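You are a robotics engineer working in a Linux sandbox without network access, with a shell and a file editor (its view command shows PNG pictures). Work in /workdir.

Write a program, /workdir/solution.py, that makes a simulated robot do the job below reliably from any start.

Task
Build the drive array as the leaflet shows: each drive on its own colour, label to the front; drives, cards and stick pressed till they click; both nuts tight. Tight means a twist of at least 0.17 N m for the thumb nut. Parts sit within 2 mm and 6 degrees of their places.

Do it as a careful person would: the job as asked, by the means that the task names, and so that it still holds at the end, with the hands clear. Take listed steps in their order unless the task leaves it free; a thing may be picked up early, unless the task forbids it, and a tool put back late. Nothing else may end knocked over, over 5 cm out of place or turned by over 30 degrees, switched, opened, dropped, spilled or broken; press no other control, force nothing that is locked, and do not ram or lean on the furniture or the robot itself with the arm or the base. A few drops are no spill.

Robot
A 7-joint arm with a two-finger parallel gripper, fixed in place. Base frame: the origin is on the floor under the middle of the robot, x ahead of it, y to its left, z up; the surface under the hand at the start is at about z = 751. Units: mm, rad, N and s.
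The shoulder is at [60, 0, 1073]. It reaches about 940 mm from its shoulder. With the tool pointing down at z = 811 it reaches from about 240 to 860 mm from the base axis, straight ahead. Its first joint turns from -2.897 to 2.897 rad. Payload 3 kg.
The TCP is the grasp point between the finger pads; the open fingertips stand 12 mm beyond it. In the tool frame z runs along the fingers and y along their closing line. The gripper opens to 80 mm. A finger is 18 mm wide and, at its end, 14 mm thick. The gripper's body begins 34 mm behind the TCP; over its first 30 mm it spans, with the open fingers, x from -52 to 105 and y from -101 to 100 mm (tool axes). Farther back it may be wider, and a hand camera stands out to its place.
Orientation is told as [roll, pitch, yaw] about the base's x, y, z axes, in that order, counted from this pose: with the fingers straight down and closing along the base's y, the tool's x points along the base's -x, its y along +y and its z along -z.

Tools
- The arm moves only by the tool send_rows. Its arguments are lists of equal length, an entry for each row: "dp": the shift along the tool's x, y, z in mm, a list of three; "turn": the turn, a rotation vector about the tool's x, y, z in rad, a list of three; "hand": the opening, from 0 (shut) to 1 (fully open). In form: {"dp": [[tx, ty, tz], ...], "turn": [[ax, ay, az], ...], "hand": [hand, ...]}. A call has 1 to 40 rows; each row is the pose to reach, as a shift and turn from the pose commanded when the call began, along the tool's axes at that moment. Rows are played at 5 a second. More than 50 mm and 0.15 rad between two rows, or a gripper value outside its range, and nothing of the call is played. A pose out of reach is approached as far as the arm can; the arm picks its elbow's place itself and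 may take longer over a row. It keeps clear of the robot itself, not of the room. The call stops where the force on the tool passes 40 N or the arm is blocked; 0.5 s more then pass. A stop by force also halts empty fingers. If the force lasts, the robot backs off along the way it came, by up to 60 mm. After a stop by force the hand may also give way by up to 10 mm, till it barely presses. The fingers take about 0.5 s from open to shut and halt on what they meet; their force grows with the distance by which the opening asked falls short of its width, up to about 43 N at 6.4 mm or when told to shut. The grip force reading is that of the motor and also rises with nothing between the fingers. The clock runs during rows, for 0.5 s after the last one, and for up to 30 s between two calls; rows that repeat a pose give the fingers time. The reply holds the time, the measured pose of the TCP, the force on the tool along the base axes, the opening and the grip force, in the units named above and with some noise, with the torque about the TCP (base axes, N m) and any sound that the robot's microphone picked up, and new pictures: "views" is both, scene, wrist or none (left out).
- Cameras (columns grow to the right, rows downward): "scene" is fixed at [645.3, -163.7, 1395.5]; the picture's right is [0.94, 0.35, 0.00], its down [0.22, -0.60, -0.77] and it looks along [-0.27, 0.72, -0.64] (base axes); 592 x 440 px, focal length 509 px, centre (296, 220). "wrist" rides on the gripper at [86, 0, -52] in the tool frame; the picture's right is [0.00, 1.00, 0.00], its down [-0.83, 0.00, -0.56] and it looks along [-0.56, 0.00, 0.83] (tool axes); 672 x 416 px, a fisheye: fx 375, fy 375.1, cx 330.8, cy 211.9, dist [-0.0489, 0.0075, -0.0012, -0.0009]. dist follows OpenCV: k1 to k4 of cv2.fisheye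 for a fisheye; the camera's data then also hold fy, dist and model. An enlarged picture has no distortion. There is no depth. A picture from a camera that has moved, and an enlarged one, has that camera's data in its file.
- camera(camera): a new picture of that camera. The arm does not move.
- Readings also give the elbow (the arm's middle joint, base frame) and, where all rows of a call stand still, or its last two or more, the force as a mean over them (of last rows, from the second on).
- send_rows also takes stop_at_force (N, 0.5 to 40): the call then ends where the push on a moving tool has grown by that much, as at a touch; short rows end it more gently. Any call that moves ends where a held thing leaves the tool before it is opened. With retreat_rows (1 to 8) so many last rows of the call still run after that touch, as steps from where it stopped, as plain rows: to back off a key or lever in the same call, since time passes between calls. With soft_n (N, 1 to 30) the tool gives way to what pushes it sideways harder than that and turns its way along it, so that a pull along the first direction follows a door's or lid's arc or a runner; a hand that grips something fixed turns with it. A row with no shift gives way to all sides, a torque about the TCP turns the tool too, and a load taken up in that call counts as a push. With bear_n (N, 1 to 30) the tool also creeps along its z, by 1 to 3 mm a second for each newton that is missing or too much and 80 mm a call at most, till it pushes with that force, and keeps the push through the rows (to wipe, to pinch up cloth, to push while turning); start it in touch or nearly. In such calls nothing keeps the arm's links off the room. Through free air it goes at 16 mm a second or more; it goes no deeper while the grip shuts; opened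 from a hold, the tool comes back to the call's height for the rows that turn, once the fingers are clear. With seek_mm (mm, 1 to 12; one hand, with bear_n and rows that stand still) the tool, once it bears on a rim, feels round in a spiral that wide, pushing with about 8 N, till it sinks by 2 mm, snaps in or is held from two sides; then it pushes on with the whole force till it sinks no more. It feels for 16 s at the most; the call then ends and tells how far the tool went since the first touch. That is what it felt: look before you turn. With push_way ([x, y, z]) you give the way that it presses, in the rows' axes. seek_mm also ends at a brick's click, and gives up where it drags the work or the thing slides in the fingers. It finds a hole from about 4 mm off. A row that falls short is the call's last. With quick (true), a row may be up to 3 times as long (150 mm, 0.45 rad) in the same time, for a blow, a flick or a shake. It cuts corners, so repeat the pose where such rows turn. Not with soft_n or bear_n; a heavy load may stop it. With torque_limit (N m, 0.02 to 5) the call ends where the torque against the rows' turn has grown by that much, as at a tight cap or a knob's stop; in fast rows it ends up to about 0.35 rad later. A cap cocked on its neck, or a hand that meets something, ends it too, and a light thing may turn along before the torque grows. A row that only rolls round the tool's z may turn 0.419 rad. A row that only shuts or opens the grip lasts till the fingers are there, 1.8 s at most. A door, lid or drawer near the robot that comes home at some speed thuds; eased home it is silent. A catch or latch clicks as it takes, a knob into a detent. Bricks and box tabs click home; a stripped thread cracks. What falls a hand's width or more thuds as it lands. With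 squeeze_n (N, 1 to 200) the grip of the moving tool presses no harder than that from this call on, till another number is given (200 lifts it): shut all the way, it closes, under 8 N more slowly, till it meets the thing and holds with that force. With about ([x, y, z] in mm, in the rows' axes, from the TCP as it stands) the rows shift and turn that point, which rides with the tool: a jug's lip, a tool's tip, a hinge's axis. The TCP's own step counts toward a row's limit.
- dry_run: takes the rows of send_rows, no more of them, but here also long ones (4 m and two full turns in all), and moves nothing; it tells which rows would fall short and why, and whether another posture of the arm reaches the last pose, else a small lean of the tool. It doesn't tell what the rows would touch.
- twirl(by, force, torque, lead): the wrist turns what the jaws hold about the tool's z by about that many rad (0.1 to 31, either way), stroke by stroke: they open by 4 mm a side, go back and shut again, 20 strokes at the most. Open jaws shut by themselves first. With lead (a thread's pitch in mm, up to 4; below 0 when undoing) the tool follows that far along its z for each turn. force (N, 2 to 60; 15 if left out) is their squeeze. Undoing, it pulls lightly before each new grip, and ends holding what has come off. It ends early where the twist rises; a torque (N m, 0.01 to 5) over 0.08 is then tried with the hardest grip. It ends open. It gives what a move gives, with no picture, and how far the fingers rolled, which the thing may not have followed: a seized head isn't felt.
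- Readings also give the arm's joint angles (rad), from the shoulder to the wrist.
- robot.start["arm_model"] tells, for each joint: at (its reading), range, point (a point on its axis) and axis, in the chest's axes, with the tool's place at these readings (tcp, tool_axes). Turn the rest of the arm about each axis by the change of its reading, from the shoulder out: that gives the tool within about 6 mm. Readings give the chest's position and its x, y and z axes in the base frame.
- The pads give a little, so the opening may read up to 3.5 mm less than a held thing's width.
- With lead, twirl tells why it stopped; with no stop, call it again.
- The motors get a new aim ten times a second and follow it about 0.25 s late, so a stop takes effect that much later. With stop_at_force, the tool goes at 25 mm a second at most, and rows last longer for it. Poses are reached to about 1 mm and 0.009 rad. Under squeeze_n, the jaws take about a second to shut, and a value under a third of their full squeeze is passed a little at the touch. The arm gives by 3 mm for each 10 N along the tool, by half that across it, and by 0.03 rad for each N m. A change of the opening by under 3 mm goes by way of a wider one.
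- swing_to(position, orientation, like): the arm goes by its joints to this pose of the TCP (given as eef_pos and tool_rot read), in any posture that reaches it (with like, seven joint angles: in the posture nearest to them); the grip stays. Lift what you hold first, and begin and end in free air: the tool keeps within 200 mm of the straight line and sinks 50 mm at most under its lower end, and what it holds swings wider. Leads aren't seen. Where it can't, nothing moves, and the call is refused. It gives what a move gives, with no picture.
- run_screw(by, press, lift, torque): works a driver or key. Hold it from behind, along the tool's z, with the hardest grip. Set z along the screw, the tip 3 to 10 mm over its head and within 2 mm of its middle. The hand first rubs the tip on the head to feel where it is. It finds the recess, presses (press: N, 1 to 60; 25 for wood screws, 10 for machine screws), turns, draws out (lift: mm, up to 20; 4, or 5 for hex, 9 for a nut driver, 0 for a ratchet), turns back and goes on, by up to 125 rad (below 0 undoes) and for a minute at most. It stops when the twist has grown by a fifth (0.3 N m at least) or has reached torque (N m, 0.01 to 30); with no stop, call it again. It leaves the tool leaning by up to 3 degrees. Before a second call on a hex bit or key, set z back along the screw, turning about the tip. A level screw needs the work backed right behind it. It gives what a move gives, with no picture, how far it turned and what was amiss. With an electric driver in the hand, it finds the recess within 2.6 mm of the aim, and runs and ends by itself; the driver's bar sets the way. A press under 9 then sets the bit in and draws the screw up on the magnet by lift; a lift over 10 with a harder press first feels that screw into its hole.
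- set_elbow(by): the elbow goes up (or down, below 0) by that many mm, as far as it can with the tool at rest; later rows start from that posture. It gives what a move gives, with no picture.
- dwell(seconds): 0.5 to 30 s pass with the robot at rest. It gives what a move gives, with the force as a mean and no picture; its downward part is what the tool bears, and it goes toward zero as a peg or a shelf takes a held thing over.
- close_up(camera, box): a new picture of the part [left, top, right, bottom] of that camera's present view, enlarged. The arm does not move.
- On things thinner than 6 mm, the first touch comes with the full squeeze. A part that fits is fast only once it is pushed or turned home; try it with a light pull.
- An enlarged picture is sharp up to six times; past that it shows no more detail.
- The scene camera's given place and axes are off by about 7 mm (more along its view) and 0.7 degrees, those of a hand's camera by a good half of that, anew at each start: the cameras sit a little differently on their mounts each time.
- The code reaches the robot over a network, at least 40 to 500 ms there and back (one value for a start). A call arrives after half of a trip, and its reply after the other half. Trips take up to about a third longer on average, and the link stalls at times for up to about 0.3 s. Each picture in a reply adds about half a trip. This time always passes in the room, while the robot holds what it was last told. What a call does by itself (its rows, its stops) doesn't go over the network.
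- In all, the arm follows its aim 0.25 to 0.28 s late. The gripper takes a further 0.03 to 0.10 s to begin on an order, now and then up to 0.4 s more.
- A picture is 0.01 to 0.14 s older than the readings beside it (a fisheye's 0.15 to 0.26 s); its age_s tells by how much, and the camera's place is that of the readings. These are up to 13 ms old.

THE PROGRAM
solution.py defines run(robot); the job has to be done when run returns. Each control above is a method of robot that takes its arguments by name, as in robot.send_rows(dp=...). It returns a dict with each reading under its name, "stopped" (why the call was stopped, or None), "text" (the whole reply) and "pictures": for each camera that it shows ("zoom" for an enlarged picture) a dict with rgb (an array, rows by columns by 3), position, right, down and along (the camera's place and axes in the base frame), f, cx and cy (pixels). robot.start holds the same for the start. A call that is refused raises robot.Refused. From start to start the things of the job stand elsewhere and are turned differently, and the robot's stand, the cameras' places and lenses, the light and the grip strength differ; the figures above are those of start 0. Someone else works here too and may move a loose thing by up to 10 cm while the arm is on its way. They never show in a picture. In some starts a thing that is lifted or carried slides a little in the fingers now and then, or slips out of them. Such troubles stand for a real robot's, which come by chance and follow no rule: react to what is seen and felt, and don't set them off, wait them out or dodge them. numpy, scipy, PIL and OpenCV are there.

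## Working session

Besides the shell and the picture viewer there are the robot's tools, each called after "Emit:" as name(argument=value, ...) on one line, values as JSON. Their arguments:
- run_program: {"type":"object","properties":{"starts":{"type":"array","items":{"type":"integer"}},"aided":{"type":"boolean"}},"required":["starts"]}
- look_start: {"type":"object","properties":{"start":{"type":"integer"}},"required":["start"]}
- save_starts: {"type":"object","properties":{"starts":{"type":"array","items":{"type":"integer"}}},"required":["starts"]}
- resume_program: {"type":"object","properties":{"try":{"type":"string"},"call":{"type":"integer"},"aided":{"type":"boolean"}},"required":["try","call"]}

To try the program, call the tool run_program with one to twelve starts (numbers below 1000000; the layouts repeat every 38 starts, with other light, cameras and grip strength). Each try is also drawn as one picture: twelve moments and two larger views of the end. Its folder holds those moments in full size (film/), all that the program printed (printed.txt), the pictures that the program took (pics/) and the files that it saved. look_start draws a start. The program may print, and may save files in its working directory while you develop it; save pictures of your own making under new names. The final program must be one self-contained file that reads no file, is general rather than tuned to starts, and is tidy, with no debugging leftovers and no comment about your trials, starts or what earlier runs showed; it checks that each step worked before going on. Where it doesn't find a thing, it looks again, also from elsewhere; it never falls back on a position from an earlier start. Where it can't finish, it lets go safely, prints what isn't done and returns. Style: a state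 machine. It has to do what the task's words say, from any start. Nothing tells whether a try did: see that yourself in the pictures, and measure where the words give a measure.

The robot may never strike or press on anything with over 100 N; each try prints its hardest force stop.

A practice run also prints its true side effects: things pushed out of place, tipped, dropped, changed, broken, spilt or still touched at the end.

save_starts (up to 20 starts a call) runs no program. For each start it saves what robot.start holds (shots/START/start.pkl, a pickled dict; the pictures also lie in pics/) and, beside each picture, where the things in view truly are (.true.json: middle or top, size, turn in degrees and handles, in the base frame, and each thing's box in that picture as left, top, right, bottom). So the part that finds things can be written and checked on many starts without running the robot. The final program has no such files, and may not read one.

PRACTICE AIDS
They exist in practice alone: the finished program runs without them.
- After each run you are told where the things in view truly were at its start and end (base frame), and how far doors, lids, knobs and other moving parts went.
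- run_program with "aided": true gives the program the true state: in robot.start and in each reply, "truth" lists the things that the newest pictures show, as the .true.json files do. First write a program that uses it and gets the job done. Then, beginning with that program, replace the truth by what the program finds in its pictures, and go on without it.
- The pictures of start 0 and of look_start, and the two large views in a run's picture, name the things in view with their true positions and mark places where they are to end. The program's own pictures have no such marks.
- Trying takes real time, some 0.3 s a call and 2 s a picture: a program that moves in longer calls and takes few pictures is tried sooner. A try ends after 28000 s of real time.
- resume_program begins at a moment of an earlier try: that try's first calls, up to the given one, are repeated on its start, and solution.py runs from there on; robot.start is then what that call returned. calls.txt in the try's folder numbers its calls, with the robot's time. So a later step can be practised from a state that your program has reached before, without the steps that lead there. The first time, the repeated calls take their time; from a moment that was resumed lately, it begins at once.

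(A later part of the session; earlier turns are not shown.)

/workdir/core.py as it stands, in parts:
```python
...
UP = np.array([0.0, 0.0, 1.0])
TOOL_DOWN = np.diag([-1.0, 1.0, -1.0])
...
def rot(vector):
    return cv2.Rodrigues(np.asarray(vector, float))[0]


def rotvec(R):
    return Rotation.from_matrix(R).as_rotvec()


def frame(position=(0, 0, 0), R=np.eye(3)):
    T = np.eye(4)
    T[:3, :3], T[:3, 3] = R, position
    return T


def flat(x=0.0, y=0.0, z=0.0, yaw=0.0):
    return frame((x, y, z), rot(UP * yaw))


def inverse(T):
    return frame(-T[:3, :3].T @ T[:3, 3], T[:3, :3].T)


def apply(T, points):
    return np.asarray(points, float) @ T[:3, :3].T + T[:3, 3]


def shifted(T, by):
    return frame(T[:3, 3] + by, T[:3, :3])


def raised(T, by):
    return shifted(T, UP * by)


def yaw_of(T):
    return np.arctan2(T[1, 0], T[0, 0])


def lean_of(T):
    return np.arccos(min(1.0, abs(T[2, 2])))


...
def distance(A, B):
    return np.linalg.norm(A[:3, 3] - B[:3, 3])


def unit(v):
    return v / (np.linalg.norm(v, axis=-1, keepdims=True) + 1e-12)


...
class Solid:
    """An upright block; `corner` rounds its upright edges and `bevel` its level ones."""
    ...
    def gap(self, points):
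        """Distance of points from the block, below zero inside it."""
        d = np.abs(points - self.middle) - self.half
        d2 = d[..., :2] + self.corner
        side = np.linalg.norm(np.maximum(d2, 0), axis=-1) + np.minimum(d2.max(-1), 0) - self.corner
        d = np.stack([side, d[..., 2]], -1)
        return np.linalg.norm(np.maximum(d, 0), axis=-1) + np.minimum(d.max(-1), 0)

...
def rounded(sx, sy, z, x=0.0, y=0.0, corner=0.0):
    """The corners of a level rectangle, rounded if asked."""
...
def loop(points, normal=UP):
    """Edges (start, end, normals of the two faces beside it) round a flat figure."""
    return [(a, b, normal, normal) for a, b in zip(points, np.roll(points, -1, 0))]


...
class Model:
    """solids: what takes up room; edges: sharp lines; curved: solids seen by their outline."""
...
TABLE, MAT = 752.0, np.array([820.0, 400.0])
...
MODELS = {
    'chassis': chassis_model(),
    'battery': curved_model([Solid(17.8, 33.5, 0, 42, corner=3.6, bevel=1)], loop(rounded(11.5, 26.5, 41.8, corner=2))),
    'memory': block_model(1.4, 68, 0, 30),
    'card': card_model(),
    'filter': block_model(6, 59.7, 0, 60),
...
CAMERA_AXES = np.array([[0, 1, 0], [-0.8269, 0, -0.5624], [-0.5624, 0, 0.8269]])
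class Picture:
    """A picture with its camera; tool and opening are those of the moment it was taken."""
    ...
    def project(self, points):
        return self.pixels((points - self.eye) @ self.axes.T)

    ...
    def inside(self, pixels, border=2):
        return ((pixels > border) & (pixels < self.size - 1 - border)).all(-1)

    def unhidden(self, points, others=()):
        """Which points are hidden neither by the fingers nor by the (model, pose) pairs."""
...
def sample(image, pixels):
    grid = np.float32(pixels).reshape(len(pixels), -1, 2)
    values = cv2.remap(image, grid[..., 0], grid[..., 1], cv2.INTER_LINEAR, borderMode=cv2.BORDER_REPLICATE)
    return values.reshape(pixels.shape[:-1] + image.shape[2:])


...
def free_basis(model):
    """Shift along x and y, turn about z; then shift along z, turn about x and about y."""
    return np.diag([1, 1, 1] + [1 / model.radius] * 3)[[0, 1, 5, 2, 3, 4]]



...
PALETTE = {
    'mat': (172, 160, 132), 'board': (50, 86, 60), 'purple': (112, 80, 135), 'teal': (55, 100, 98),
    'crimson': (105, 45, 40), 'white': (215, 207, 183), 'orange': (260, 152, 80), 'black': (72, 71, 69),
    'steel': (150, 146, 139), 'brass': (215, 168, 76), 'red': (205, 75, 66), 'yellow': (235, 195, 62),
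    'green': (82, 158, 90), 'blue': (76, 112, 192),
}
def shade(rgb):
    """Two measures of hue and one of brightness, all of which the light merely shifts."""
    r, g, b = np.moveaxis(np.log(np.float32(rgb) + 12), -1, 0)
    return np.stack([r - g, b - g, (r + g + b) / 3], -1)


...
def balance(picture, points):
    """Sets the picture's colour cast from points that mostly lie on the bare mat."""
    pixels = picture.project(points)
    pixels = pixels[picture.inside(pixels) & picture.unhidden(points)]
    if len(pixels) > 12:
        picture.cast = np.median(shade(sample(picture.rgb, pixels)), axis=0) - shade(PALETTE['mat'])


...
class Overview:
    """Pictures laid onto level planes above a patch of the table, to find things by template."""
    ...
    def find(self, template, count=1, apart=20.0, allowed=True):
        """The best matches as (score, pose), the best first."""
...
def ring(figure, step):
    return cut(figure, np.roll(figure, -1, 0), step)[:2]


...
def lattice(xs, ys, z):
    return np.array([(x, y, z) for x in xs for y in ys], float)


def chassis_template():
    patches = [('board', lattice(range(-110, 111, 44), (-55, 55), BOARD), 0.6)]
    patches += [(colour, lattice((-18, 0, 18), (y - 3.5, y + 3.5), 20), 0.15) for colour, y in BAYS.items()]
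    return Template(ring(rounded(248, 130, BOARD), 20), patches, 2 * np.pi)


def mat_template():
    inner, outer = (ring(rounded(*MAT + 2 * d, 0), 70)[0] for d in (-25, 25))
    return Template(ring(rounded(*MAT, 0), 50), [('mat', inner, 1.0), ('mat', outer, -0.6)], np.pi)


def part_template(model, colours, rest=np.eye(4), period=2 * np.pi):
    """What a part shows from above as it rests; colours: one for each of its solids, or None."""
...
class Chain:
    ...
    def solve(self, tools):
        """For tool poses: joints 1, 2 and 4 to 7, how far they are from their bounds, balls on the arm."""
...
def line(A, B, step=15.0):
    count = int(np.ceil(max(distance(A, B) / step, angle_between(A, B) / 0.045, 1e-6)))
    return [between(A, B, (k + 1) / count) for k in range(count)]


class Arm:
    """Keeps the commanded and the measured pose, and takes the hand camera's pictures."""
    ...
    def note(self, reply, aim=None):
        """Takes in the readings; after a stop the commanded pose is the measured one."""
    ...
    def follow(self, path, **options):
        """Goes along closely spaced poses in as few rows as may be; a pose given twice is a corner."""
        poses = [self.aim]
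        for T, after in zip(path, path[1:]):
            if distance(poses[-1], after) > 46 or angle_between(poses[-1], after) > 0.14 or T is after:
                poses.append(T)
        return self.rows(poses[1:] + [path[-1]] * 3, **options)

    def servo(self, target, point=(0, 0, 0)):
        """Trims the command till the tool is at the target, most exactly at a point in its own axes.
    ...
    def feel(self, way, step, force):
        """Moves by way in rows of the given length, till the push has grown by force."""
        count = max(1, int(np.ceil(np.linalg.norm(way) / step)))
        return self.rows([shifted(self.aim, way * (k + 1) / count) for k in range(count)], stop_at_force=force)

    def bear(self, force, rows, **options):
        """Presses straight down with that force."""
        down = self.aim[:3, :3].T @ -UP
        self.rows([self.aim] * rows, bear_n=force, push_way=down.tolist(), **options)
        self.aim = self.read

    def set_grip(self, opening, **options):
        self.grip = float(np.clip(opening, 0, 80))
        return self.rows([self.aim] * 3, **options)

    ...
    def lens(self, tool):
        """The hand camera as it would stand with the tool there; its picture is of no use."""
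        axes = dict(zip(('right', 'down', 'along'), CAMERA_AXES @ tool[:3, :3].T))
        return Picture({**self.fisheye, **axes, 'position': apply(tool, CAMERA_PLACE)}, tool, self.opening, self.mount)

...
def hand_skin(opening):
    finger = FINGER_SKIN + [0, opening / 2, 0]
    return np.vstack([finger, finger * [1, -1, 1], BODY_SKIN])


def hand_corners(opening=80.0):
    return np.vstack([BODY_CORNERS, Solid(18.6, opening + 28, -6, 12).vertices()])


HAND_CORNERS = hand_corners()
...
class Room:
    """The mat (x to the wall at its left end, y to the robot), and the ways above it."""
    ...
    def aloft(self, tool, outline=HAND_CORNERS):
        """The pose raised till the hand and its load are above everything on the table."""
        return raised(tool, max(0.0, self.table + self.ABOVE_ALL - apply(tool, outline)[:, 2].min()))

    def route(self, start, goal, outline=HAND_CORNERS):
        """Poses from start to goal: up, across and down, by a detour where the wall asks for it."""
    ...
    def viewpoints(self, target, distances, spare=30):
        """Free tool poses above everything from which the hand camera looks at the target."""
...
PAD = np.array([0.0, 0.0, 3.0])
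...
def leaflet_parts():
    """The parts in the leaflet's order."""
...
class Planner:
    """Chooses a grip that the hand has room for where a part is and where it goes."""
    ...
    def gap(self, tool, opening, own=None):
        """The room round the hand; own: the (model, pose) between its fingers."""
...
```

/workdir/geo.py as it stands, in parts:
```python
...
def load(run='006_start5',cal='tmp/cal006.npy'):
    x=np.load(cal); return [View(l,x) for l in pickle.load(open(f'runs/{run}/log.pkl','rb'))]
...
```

```bash
cd /workdir && cat > src/60_sight.py <<'E'

# ----------------------------------------------------------------------------- what is where

class Trouble(Exception):
    """A step has not worked; args: why, and the state from which to try again."""


class Scene:
    """Where the mat, the chassis and the parts are, and the looks that tell it."""

    def __init__(self, arm):
        self.arm, self.parts = arm, leaflet_parts()
        self.room = self.chassis = None
        self.pictures, self.surveys = [], 0

    def others(self, part=None):
        """(model, pose) of the chassis and of all known parts but this one."""
        return [(MODELS['chassis'], self.chassis)] + [(p.model, p.pose) for p in self.parts
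                                                      if p is not part and p.pose is not None]

    def travel(self, goal, outline=HAND_CORNERS):
        if not self.arm.follow(self.room.route(self.arm.aim, goal, outline)):
            raise Trouble(f'the arm was stopped on its way ({self.arm.stopped})', 'recover')

    def look_from(self, target, distances, cost):
        """Goes to the viewpoint for which cost(tools, joints, lines of sight) is least."""
        tools, joints = self.room.viewpoints(target, distances)
        if not len(tools):
            tools, joints = self.room.viewpoints(target, range(200, 600, 40), 10)
        now = self.arm.chain.solve(self.arm.aim).joints
        effort = 0.08 * np.abs(joints - now).max(1) + 0.15 * np.abs(joints[:, 3]) + (tools[:, 2, 3] - TABLE) / 1000
        self.travel(tools[np.argmin(cost(tools, joints, tools[:, :3, :3] @ CAMERA_AXES[2]) + effort)])

    def orient(self, pictures):
        """Finds the chassis and the mat roughly."""
        score, self.chassis = max((Overview([p], flat(450, 0, TABLE), (900, 1500), 5).find(chassis_template())[0]
                                   for p in pictures), key=lambda found: found[0])
        for picture in pictures:
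            balance(picture, apply(self.chassis, ring(rounded(310, 190, 0), 10)[0]))
        self.arm.cast = pictures[-1].cast
        mat = Overview(pictures, flat(*self.chassis[:3, 3]), (1300, 1300), 10).find(mat_template())[0][1]
        self.room = Room(self.arm.chain, mat @ flat(yaw=np.pi * (mat[:2, 1] @ mat[:2, 3] > 0)))
        return score > 0.11

    def calibrate(self):
        """Looks at the chassis from all round, to learn its place and how the hand camera sits."""
        model, pictures, fits = MODELS['chassis'], [], []
        for k, roll in enumerate(np.linspace(1.6, -3.1, 8)):
            self.look_from(apply(self.chassis, UP * 20), (230, 270, 310, 350), lambda tools, joints, sights: (
                np.abs(joints[:, 5] - roll) + 2 * np.abs(np.arccos(-tools[:, 2, 2]) - 0.6 * (k % 2))))
            picture = self.arm.picture(apply(self.chassis, rounded(260, 140, 20)))
            if k == 0:
                self.chassis = Overview([picture], self.chassis, (420, 420), 3).find(chassis_template())[0][1]
            found = fit([picture], model, self.chassis, free_basis(model), [12, 12, 8], [4, 4, 4, 4, 2, 2], UP * 20)
            if found.quality < 0.4:
                return False
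            if k == 0:
                self.chassis = flat(*found.pose[:2, 3], TABLE, yaw_of(found.pose))
            pictures.append(picture)
            fits.append(found)
        self.arm.mount, self.chassis, misfit = calibrate(pictures, model, fits)
        self.pictures = pictures
        return misfit < 0.25

    def survey(self):
        """Takes wide pictures all over the mat, each time from other places."""
        mat, side = self.room.mat, (-1) ** self.surveys
        self.pictures = []
        for x, y in ((-300, 0), (-160, 90), (-100, -90), (50, 90), (150, -90), (290, 90), (330, -90)):
            self.look_from(apply(mat, (x + 25 * (self.surveys % 3), side * y, 0)), (320, 360), lambda tools, _, sights: (
                np.arccos(np.clip(-sights[:, 2], -1, 1)) + 0.5 * np.abs(tools[:, :3, 1] @ mat[:3, 1])))
            self.pictures.append(self.wide_picture())
        if not self.surveys:
            rough = Overview(self.pictures, mat, (940, 520), 4).find(mat_template())[0][1]
            rough = rough @ flat(yaw=np.pi * (rough[:3, 0] @ mat[:3, 0] < 0))
            model = Model([Solid(*MAT, -1, 0)], loop(rounded(*MAT, 0)), step=15)
            self.room.mat = fit(self.pictures, model, flat(*rough[:2, 3], self.chassis[2, 3], yaw_of(rough)),
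                                free_basis(model)[:3], [5, 5, 3], [3, 3, 3]).pose
        self.surveys += 1

    def wide_picture(self):
        picture = self.arm.picture()
        balance(picture, apply(self.room.mat, lattice(range(-380, 381, 20), range(-170, 171, 20), 0)))
        self.arm.cast = picture.cast
        return picture

    def fit_standing(self, part, pictures, pose, reach):
        """Fits a part that stands on the table or in its holder."""
        lean = 1.5 if part.lifted else 0.4
        limits = [reach, reach, min(reach, 3)] if part.turns else [reach, reach]
        return fit(pictures, part.model, pose, free_basis(part.model), limits, [2, 2, 2, 0.3, lean, lean],
                   others=self.others(part), floor=11 if part.lifted else 1)

    def detect(self, parts, pictures, place, size):
        """Looks for the parts in a patch of the table, the most distinct ones first."""
        view = Overview(pictures, place, size, 1.6)
        points = apply(place, view.grid)
        x, y, _ = np.moveaxis(apply(inverse(self.room.mat), points), -1, 0)
        on_table = (np.abs(x) < MAT[0] / 2 + 25) & (np.abs(y) < MAT[1] / 2 + 30)
        for part in sorted(parts, key=lambda p: p.colours[0] in ('white', 'black', 'steel')):
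            allowed = on_table.copy()
            for model, pose in self.others(part):
                for solid in model.solids[:2]:
                    level = points + UP * (apply(pose, solid.middle)[2] - place[2, 3])
                    allowed &= solid.gap(apply(inverse(pose), level)) > 5
            period = 2 * np.pi if part.kind == 'comb' else np.pi if part.turns else 1e-3
            template = part_template(part.model, part.colours, flat(z=part.lifted), period)
            best = 0.085
            for score, pose in view.find(template, 4, allowed=allowed):
                found = self.fit_standing(part, pictures, raised(pose, part.lifted), 3)
                if found.quality > 0.45 and score * found.quality > best:
                    best, part.pose = score * found.quality, found.pose
            if part.pose is not None:
                self.settle_facing(part, pictures)

    def settle_facing(self, part, pictures):
        """Turns a card or drive round if its heat sink or label is on the other side."""
        if part.kind == 'card':
            points, colour = lattice((-7, -5), range(-12, 13, 4), 40), 'crimson'
        elif part.kind == 'drive':
            points, colour = lattice(range(-24, 25, 6), (-5.5,), 92), part.colours[1]
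        else:
            return
        hue, sides = unit(shade(PALETTE[colour])[:2]), []
        poses = part.pose, part.pose @ flat(yaw=np.pi)
        for pose in poses:
            world, seen = apply(pose, points), [np.full(5, 0.25)]
            board = Model(part.model.solids[:1])
            for picture in pictures:
                pixels = picture.project(world)
                clear = picture.inside(pixels) & picture.unhidden(world, self.others(part) + [(board, pose)])
                if clear.any():
                    seen.append((shade(sample(picture.rgb, pixels[clear])) - picture.cast)[:, :2] @ hue)
            sides.append(np.median(np.concatenate(seen)))
        part.facing = sides
        part.pose = poses[np.argmin(sides) if part.kind == 'card' else np.argmax(sides)]

    def close_picture(self, part, pose, margin=8):
        corners = apply(pose, part.model.corners)
        return self.arm.picture(corners + margin * unit(corners - corners.mean(0)))

    def side_look(self, part, tool):
        """A close picture of a part from beside the plane in which the hand will see it."""
        top = apply(part.pose, UP * 0.8 * part.model.height)
        probes, others = top + lattice((-6, 6), (-6, 6), 0), self.others(part)
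        grasp = self.arm.chain.solve(tool).joints

        def cost(tools, joints, sights):
            cost = 3 * np.abs(np.abs(sights @ tool[:3, 1]) - 0.55) + 0.15 * np.abs(joints - grasp).max(1)
            best = np.argsort(cost)[:25]
            cost += 2
            cost[best] -= [2 * self.arm.lens(T).unhidden(probes, others).mean() for T in tools[best]]
            return cost

        self.look_from(top, (190, 230, 270, 310), cost)
        return self.close_picture(part, part.pose, 15)

    def refit_chassis(self, pictures, about, load=()):
        """Corrects the chassis' place, most exactly about a point on it."""
        model = MODELS['chassis']
        found = fit(pictures, model, self.chassis, free_basis(model)[:3], [3, 3, 2], [1, 1, 0.5], about,
                    self.others(self.carried)[1:] + list(load))
        if found.quality > 0.6:
            self.chassis = found.pose
            for part in self.parts:
                if part.done:
                    part.pose = self.chassis @ part.seat
        return found
E
cat > src/70_job.py <<'E'

# ----------------------------------------------------------------------------- the job

class Job:
    """The state machine: each state is a method that returns the next one's name."""

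    def __init__(self, robot):
        self.robot, self.arm = robot, Arm(robot)
        self.scene = Scene(self.arm)
        self.scene.carried = None
        self.part = self.plan = self.held = None
        self.state = 'orient'

    def step(self):
        try:
            self.state = getattr(self, self.state)()
        except Trouble as trouble:
            print('trouble', self.part and self.part.name, trouble)
            self.state = 'end'

    def orient(self):
        pictures = [Picture(self.robot.start['pictures'][c], self.arm.pose) for c in ('scene', 'wrist')]
        if not self.scene.orient(pictures) or not self.scene.calibrate():
            raise Trouble('the chassis was not found', 'orient')
        return 'survey'

    def survey(self):
        scene = self.scene
        for _ in range(3):
            missing = [p for p in scene.parts if p.pose is None]
            if missing:
                scene.survey()
                scene.detect(missing, scene.pictures, scene.room.mat, MAT + 120)
        return 'choose'

    def choose(self):
        self.part = next((p for p in self.scene.parts if not p.done), None)
        return 'locate' if self.part else 'end'

    def free_seats(self, part):
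        taken = [p.seat for p in self.scene.parts if p.done and p.kind == part.kind]
        return [seat @ twin for seat in part.seats if all(distance(seat, T) > 5 for T in taken) for twin in part.twins]

    def make_plan(self):
        part, scene = self.part, self.scene
        planner = Planner(scene.room, scene.others(part))
        starts = [part.pose @ twin for twin in part.twins]
        grips = [g for g in part.grips if part.kind != 'nut' or lean_of(g.hold) < 0.01]
        self.plan = planner.plan(part, grips, starts, [scene.chassis @ seat for seat in self.free_seats(part)])
        self.to_seat = True
        if self.plan is None:
            raise Trouble('no grip', 'end')
        return planner

    def free_height(self, tool, opening, least):
        """How far above that pose the hand has room all round, and at least that far."""
        planner = Planner(self.scene.room, self.scene.others(self.part))
        return next((h for h in np.arange(least, 150, 10) if planner.gap(raised(tool, h), opening) > 7), 150)

    def locate(self):
        part, scene, arm = self.part, self.scene, self.arm
        if part.pose is None:
            raise Trouble('not found', 'survey')
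        arm.grip = 80.0
        self.make_plan()
        pictures = [scene.side_look(part, self.plan.start @ self.plan.grip.hold)]
        found = scene.fit_standing(part, pictures, part.pose, 5)
        if found.quality < 0.45:
            raise Trouble('it is not where it was', 'search')
        part.pose = found.pose
        scene.settle_facing(part, scene.pictures + pictures)
        self.make_plan()
        plan = self.plan
        tool, opening = plan.start @ plan.grip.hold, plan.openings[0]
        above = apply(plan.start, part.model.corners)[:, 2].max() - apply(tool, hand_skin(opening))[:, 2].min()
        self.rise = self.free_height(tool, opening, above + 25)
        scene.travel(raised(tool, self.rise))
        pictures.append(scene.close_picture(part, part.pose))
        found = scene.fit_standing(part, pictures, plan.start, 2)
        if scene.fit_standing(part, pictures[1:], found.pose, 1).quality < 0.4:
            raise Trouble('it is not where it was', 'search')
        part.pose, self.above = found.pose, above
        return 'pick'

    def pick(self):
        part, arm, grip = self.part, self.arm, self.plan.grip
        tool = part.pose @ grip.hold
        arm.grip = self.plan.openings[0]
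        if not (arm.servo(raised(tool, self.rise), PAD) and arm.feel(UP * (tool[2, 3] - arm.pose[2, 3]), 5, 5)
                and arm.servo(tool, PAD)):
            raise Trouble(f'the fingers met something ({arm.stopped})', 'locate')
        error = inverse(arm.pose) @ tool
        arm.set_grip(0)
        if not grip.width - 4.5 < arm.opening < grip.width + 1.5:
            raise Trouble(f'the fingers closed to {arm.opening} mm', 'locate')
        self.held = frame(error[:3, 3] * [1, 0, 1], rot(rotvec(error[:3, :3]) * [0, 1, 0])) @ inverse(grip.hold)
        self.scene.carried = part
        if not arm.feel(UP * max(self.rise - 10, 25), 5, 12):
            raise Trouble(f'it did not come free ({arm.stopped})', 'locate')
        return 'carry'

    def outline(self):
        return np.vstack([hand_corners(self.arm.opening), apply(self.held, self.part.model.corners)])

    def measure_held(self, pictures):
        """Fits the part in the fingers, between which it may have slid."""
        part, tool = self.part, pictures[0].tool
        (x, y, z), none = self.held[:3, :3], np.zeros(3)
        turn = 1 / part.model.radius
        basis = np.array([np.r_[x, none], np.r_[z, none], np.r_[none, y * turn],
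                          np.r_[y, none], np.r_[none, x * turn], np.r_[none, z * turn]])
        found = fit(pictures, part.model, tool @ self.held, basis, [4, 4, 4], [1, 1, 1, 0.4, 0.3, 0.3],
                    apply(inverse(self.held), PAD), self.scene.others(part))
        return found, inverse(tool) @ found.pose

    def carry(self):
        part, scene, arm, plan = self.part, self.scene, self.arm, self.plan
        part.seat = inverse(scene.chassis) @ plan.end
        tool = plan.end @ inverse(self.held)
        self.rise = self.free_height(tool, arm.opening, part.entry + 20)
        scene.travel(raised(tool, self.rise), self.outline())
        return 'align'

    def align(self):
        part, scene, arm = self.part, self.scene, self.arm
        pictures = [scene.close_picture(part, arm.pose @ self.held)]
        found, held = self.measure_held(pictures)
        if found.quality < 0.35:
            raise Trouble('it is not in the fingers', 'search')
        self.held = held
        pictures = [arm.picture(apply(scene.chassis, rounded(250, 132, 20)))]
        if scene.refit_chassis(pictures, part.seat[:3, 3], [(part.model, found.pose)]).quality < 0.6:
            raise Trouble('the chassis is not where it was', 'search')
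        return 'insert'

    def height_left(self):
        """How far the held part is above its seat."""
        return (self.arm.pose @ self.held)[2, 3] - (self.scene.chassis @ self.part.seat)[2, 3]

    def insert(self):
        part, scene, arm = self.part, self.scene, self.arm
        tool, foot = scene.chassis @ part.seat @ inverse(self.held), self.held[:3, 3]
        free = arm.servo(raised(tool, self.rise), foot) and arm.feel(UP * (part.entry + 4 - self.height_left()), 5, 5)
        free = free and arm.servo(raised(tool, part.entry + 4), foot)
        for level, step in ((part.entry - 5, 1), (6, 4), (-8, 1)):
            if free and self.height_left() > level + 1:
                free = arm.feel(UP * (level - self.height_left()), step, 7)
        if part.kind == 'nut':
            return 'tighten'
        if part.click:
            arm.heard = ''
            for force in (12, 20, 30):
                if 'click' not in arm.heard:
                    arm.bear(force, 10)
        return 'release'

    def release(self):
        part, scene, arm = self.part, self.scene, self.arm
        arm.set_grip(self.plan.openings[1])
        part.done, part.pose, self.held, scene.carried = True, scene.chassis @ part.seat, None, None
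        if not arm.feel(UP * self.free_height(arm.aim, arm.grip, 35), 5, 8):
            raise Trouble(f'the hand caught on something ({arm.stopped})', 'check')
        return 'check'

    def check(self):
        part, scene, arm = self.part, self.scene, self.arm
        arm.grip = 80.0
        arm.follow(line(arm.aim, scene.room.aloft(arm.aim)))
        picture = scene.close_picture(part, part.pose)
        basis = free_basis(part.model)[[3, 0, 1, 2, 4, 5]]
        found = fit([picture], part.model, part.pose, basis, [8], [4, 0.4, 0.4, 0.4, 0.6, 0.6],
                    others=scene.others(part), floor=min(part.entry, 12))
        return 'choose'

    def tighten(self):
        for _ in range(6):
            reply = self.arm.note(self.robot.twirl(by=31, force=25, torque=0.25, lead=1.0))
            if self.arm.stopped:
                break
        self.arm.grip = self.arm.opening
        return 'release'


def run(robot):
    job = Job(robot)
    while job.state != 'end':
        job.step()
E
cat > devtail.py <<'E'

# ---- development wrapper
import pickle, time, os, traceback
np.set_printoptions(precision=2, suppress=True, linewidth=220)
LOG=open('log.txt','w'); T0=time.time()
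def log(*a): print(*a,file=LOG,flush=True)
def brief(T): return '%s r%s'%(T[:3,3],np.degrees(rotvec(T[:3,:3])))
class Spy:
    def __init__(s,robot,n=0): s.r=robot; s.n=n; s.start=robot.start; s.Refused=robot.Refused; s.job=None; s.pics=0
    def __getattr__(s,name):
        def call(**kw):
            r=getattr(s.r,name)(**kw); s.n+=1
            if 'eef_pos' not in r: s.pics+=1; return r
            extra=[l for l in r['text'].split('\n') if l.split(':')[0] not in ('t','eef_pos','tool_rot','contact_force','wrist_torque','opening','grip_force','joint angles','elbow','chest position','chest axes','mean force','mean torque')]
            opts={k:(np.round(v,2).tolist()) for k,v in kw.items() if k not in('dp','turn','hand')}
            if opts or extra:
                j=s.job; rel=''
                if j and j.held is not None and j.part.seat is not None:
                    T=shifted(frame(r['eef_pos'],Rotation.from_euler('xyz',r['tool_rot']).as_matrix()@TOOL_DOWN),j.arm.bias)@j.held
                    rel='rel '+brief(inverse(j.scene.chassis@j.part.seat)@T)
                log('    #%d %s'%(s.n,name[:5]),len(kw.get('dp',())),opts,'t%.0f'%r['t'],'F',r.get('mean force',r['contact_force']),'Q',r['wrist_torque'],'o',r['opening'],rel,' | '.join(extra)[:260])
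            return r
        return call
_fit=fit; FITS=[]
def fit(pictures,model,pose,*a,**k):
    f=_fit(pictures,model,pose,*a,**k)
    if len(pictures)<=2 and pictures[0].dist is None:
        name=next((n for n,m in MODELS.items() if m is model),'?')
        log('    fit',len(FITS),name,len(pictures),'q%.2f'%f.quality,'d',brief(inverse(pose)@f.pose),'sd',f.spread)
        FITS.append(0); pickle.dump((name,[{a:b for a,b in vars(p).items() if a!='tone'} for p in pictures],pose,f.pose,a,{x:y for x,y in k.items() if x!='others'}) if 0 else (name,[dict({a:b for a,b in vars(p).items() if a not in('tone','rgb')},jpg=cv2.imencode('.jpg',p.rgb,[1,95])[1]) for p in pictures],pose,f.pose),open('fit%03d.pkl'%(len(FITS)-1),'wb'))
    return f
def snapshot(job,spy):
    sc=job.scene; d=dict(n=spy.n,state=job.state,arm={k:v for k,v in vars(job.arm).items() if k not in('robot','chain')},start=spy.start,
        job={k:v for k,v in vars(job).items() if k not in('robot','arm','scene','part','plan')},mat=sc.room.mat,
        scene={k:v for k,v in vars(sc).items() if k not in('arm','parts','room','pictures','carried')},
        parts=[{k:v for k,v in vars(p).items() if k not in('model','jaws','grips')} for p in sc.parts],pics=[{a:b for a,b in vars(p).items() if a!='tone'} for p in sc.pictures])
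    if spy.n and os.path.exists('snap0.pkl'): d['pics']=d['start']=None
    pickle.dump(d,open('snap%d.pkl'%(spy.n if d['start'] is None else 0),'wb'))
    if d['start'] is not None: d['pics']=d['start']=None; pickle.dump(d,open('snap%d.pkl'%spy.n,'wb'))
def restore(robot,folder,n):
    z=pickle.load(open(folder+'/snap0.pkl','rb')); d=pickle.load(open(folder+'/snap%d.pkl'%n,'rb'))
    spy=Spy(robot,n); spy.start=z['start']; job=Job(spy); vars(job.arm).update(d['arm']); vars(job).update(d['job']); vars(job.scene).update(d['scene'])
    job.scene.room=Room(job.arm.chain,d['mat'])
    for p,v in zip(job.scene.parts,d['parts']): vars(p).update({k:x for k,x in v.items() if k not in('entry','click','seats')})
    for v in z['pics']: p=Picture.__new__(Picture); vars(p).update(v); job.scene.pictures.append(p)
    return spy,job
RESUME=None; ONLY=None
def run(robot):
    if RESUME: spy,job=restore(robot,*RESUME)
    else: spy=Spy(robot); job=Job(spy)
    spy.job=job; last=None
    while job.state!='end':
        st=job.state
        if st=='choose':
            snapshot(job,spy)
            if last=='survey':
                log('mount',job.arm.mount,'chassis',brief(job.scene.chassis),'mat',brief(job.scene.room.mat))
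                for p in job.scene.parts: log('  ',p.name,None if p.pose is None else brief(p.pose),getattr(p,'facing',''))
            if ONLY: job.scene.parts.sort(key=lambda p:not any(k in p.name for k in ONLY))
            if ONLY and all(p.done for p in job.scene.parts if any(k in p.name for k in ONLY)): break
        log('#%d pic%d %s %s (%.0fs)'%(spy.n,spy.pics,st,job.part.name if job.part and st=='locate' else '',time.time()-T0)) if st!='choose' else 0
        try: job.step()
        except Exception: log(traceback.format_exc()); print('CRASH',traceback.format_exc()[-400:]); break
        if st=='locate' and job.plan: h=job.plan.grip.hold; log('    plan %.1f w%.0f lean%.0f pad'%(job.plan.cost,job.plan.grip.width,np.degrees(lean_of(h))),apply(h,PAD),job.plan.openings,getattr(job.part,'facing',''))
        last=st
    print('done',sum(p.done for p in job.scene.parts),'real %.0fs'%(time.time()-T0))
E
sleep 200; cat tmp/p1.txt tmp/p2.txt
```

```text
0 20s comb 3.8 w20 l21 o42 z5 | COMB NONE-pick r=776
1 18s BATTERY NONE-place r=361 | comb 3.1 w20 l14 o24 z2 | NUT regrasp r=366
2 77s BATTERY NONE-place r=471 | COMB regrasp r=788 | COMB regrasp r=575 | SLEEVE NONE-pick r=853 | NUT regrasp r=729
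  missing second thumb nut
3 34s COMB regrasp r=769 | COMB regrasp r=773 | driv 5.7 w9 l36 o12 z0
4 54s COMB NONE-pick r=707 | COMB NONE-place r=788
5 28s COMB regrasp r=592 | COMB regrasp r=670
  missing second thumb nut
6 59s BATTERY NONE-place r=350 | comb 2.8 w20 l14 o24 z2 | COMB regrasp r=639 | NUT regrasp r=243
7 72s BATTERY NONE-place r=433 | COMB NONE-pick r=594 | COMB NONE-place r=639 | NUT regrasp r=296 | NUT regrasp r=336
8 25s COMB NONE-pick r=574 | COMB regrasp r=520 | NUT regrasp r=296
9 14s comb 4.1 w20 l14 o24 z2
10 113s BATTERY NONE-place r=421 | CARD NONE-place r=539 | comb 4.2 w20 l21 o24 z2 | COMB NONE-place r=651 | NUT regrasp r=380
11 25s comb 3.6 w20 l14 o42 z5 | COMB NONE-pick r=735 | driv 3.3 w9 l28 o0 z3
12 38s COMB regrasp r=634 | COMB NONE-place r=719
13 30s comb 4.0 w20 l14 o24 z2 | comb 2.3 w20 l14 o42 z5 | NUT regrasp r=288
14 39s COMB regrasp r=792 | comb 2.8 w20 l21 o42 z9 | SLEEVE NONE-pick r=868
15 27s COMB regrasp r=765 | comb 3.3 w20 l21 o42 z9 | NUT regrasp r=372
16 21s COMB regrasp r=753 | COMB regrasp r=660
17 12s memo 3.2 w4 l36 o24 z4 | comb 2.4 w20 l21 o42 z9 | COMB NONE-pick r=724 | NUT regrasp r=287
18 49s BATTERY NONE-place r=323 | comb 3.9 w20 l14 o42 z5 | comb 2.6 w20 l14 o42 z5 | NUT regrasp r=282
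19 16s comb 2.4 w20 l14 o42 z5 | comb 2.5 w20 l14 o42 z5
20 28s comb 3.9 w20 l14 o24 z2 | COMB NONE-place r=679 | NUT regrasp r=351
21 20s comb 3.4 w20 l14 o42 z5 | NUT regrasp r=343
22 73s BATTERY NONE-place r=395 | card 2.3 w1 l36 o36 z7 | comb 2.5 w20 l14 o42 z5 | COMB regrasp r=593 | NUT regrasp r=338 | NUT regrasp r=339
23 21s COMB NONE-pick r=674
24 22s COMB regrasp r=848
25 57s BATTERY NONE-place r=322 | comb 4.8 w20 l36 o42 z5 | COMB NONE-place r=598 | NUT regrasp r=377
26 51s comb 2.8 w20 l14 o24 z2 | COMB regrasp r=736
27 93s batt 3.3 w17 l21 o6 z9 | CARD regrasp r=492 | COMB regrasp r=765 | COMB regrasp r=724
28 25s COMB regrasp r=726 | comb 2.3 w20 l14 o42 z5 | NUT regrasp r=374
29 33s COMB regrasp r=717 | COMB regrasp r=658
30 23s comb 2.8 w20 l14 o42 z5 | COMB NONE-pick r=646 | NUT regrasp r=364
31 20s comb 2.5 w20 l14 o42 z5 | COMB NONE-pick r=737
32 54s COMB regrasp r=509 | COMB NONE-place r=645 | NUT regrasp r=263 | NUT regrasp r=280
33 42s FAN regrasp r=711 | COMB NONE-pick r=863 | COMB regrasp r=668 | driv 7.0 w9 l36 o12 z0
34 20s BATTERY regrasp r=339 | comb 2.9 w20 l14 o42 z5 | COMB regrasp r=770 | NUT regrasp r=349
35 22s comb 3.5 w20 l36 o42 z5 | comb 3.0 w20 l14 o24 z2 | NUT regrasp r=341
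36 40s batt 2.8 w17 l21 o0 z2 | comb 2.5 w20 l21 o42 z9 | comb 3.5 w20 l21 o42 z5
37 68s BATTERY NONE-place r=334 | COMB regrasp r=751 | COMB regrasp r=704 | NUT regrasp r=368
```

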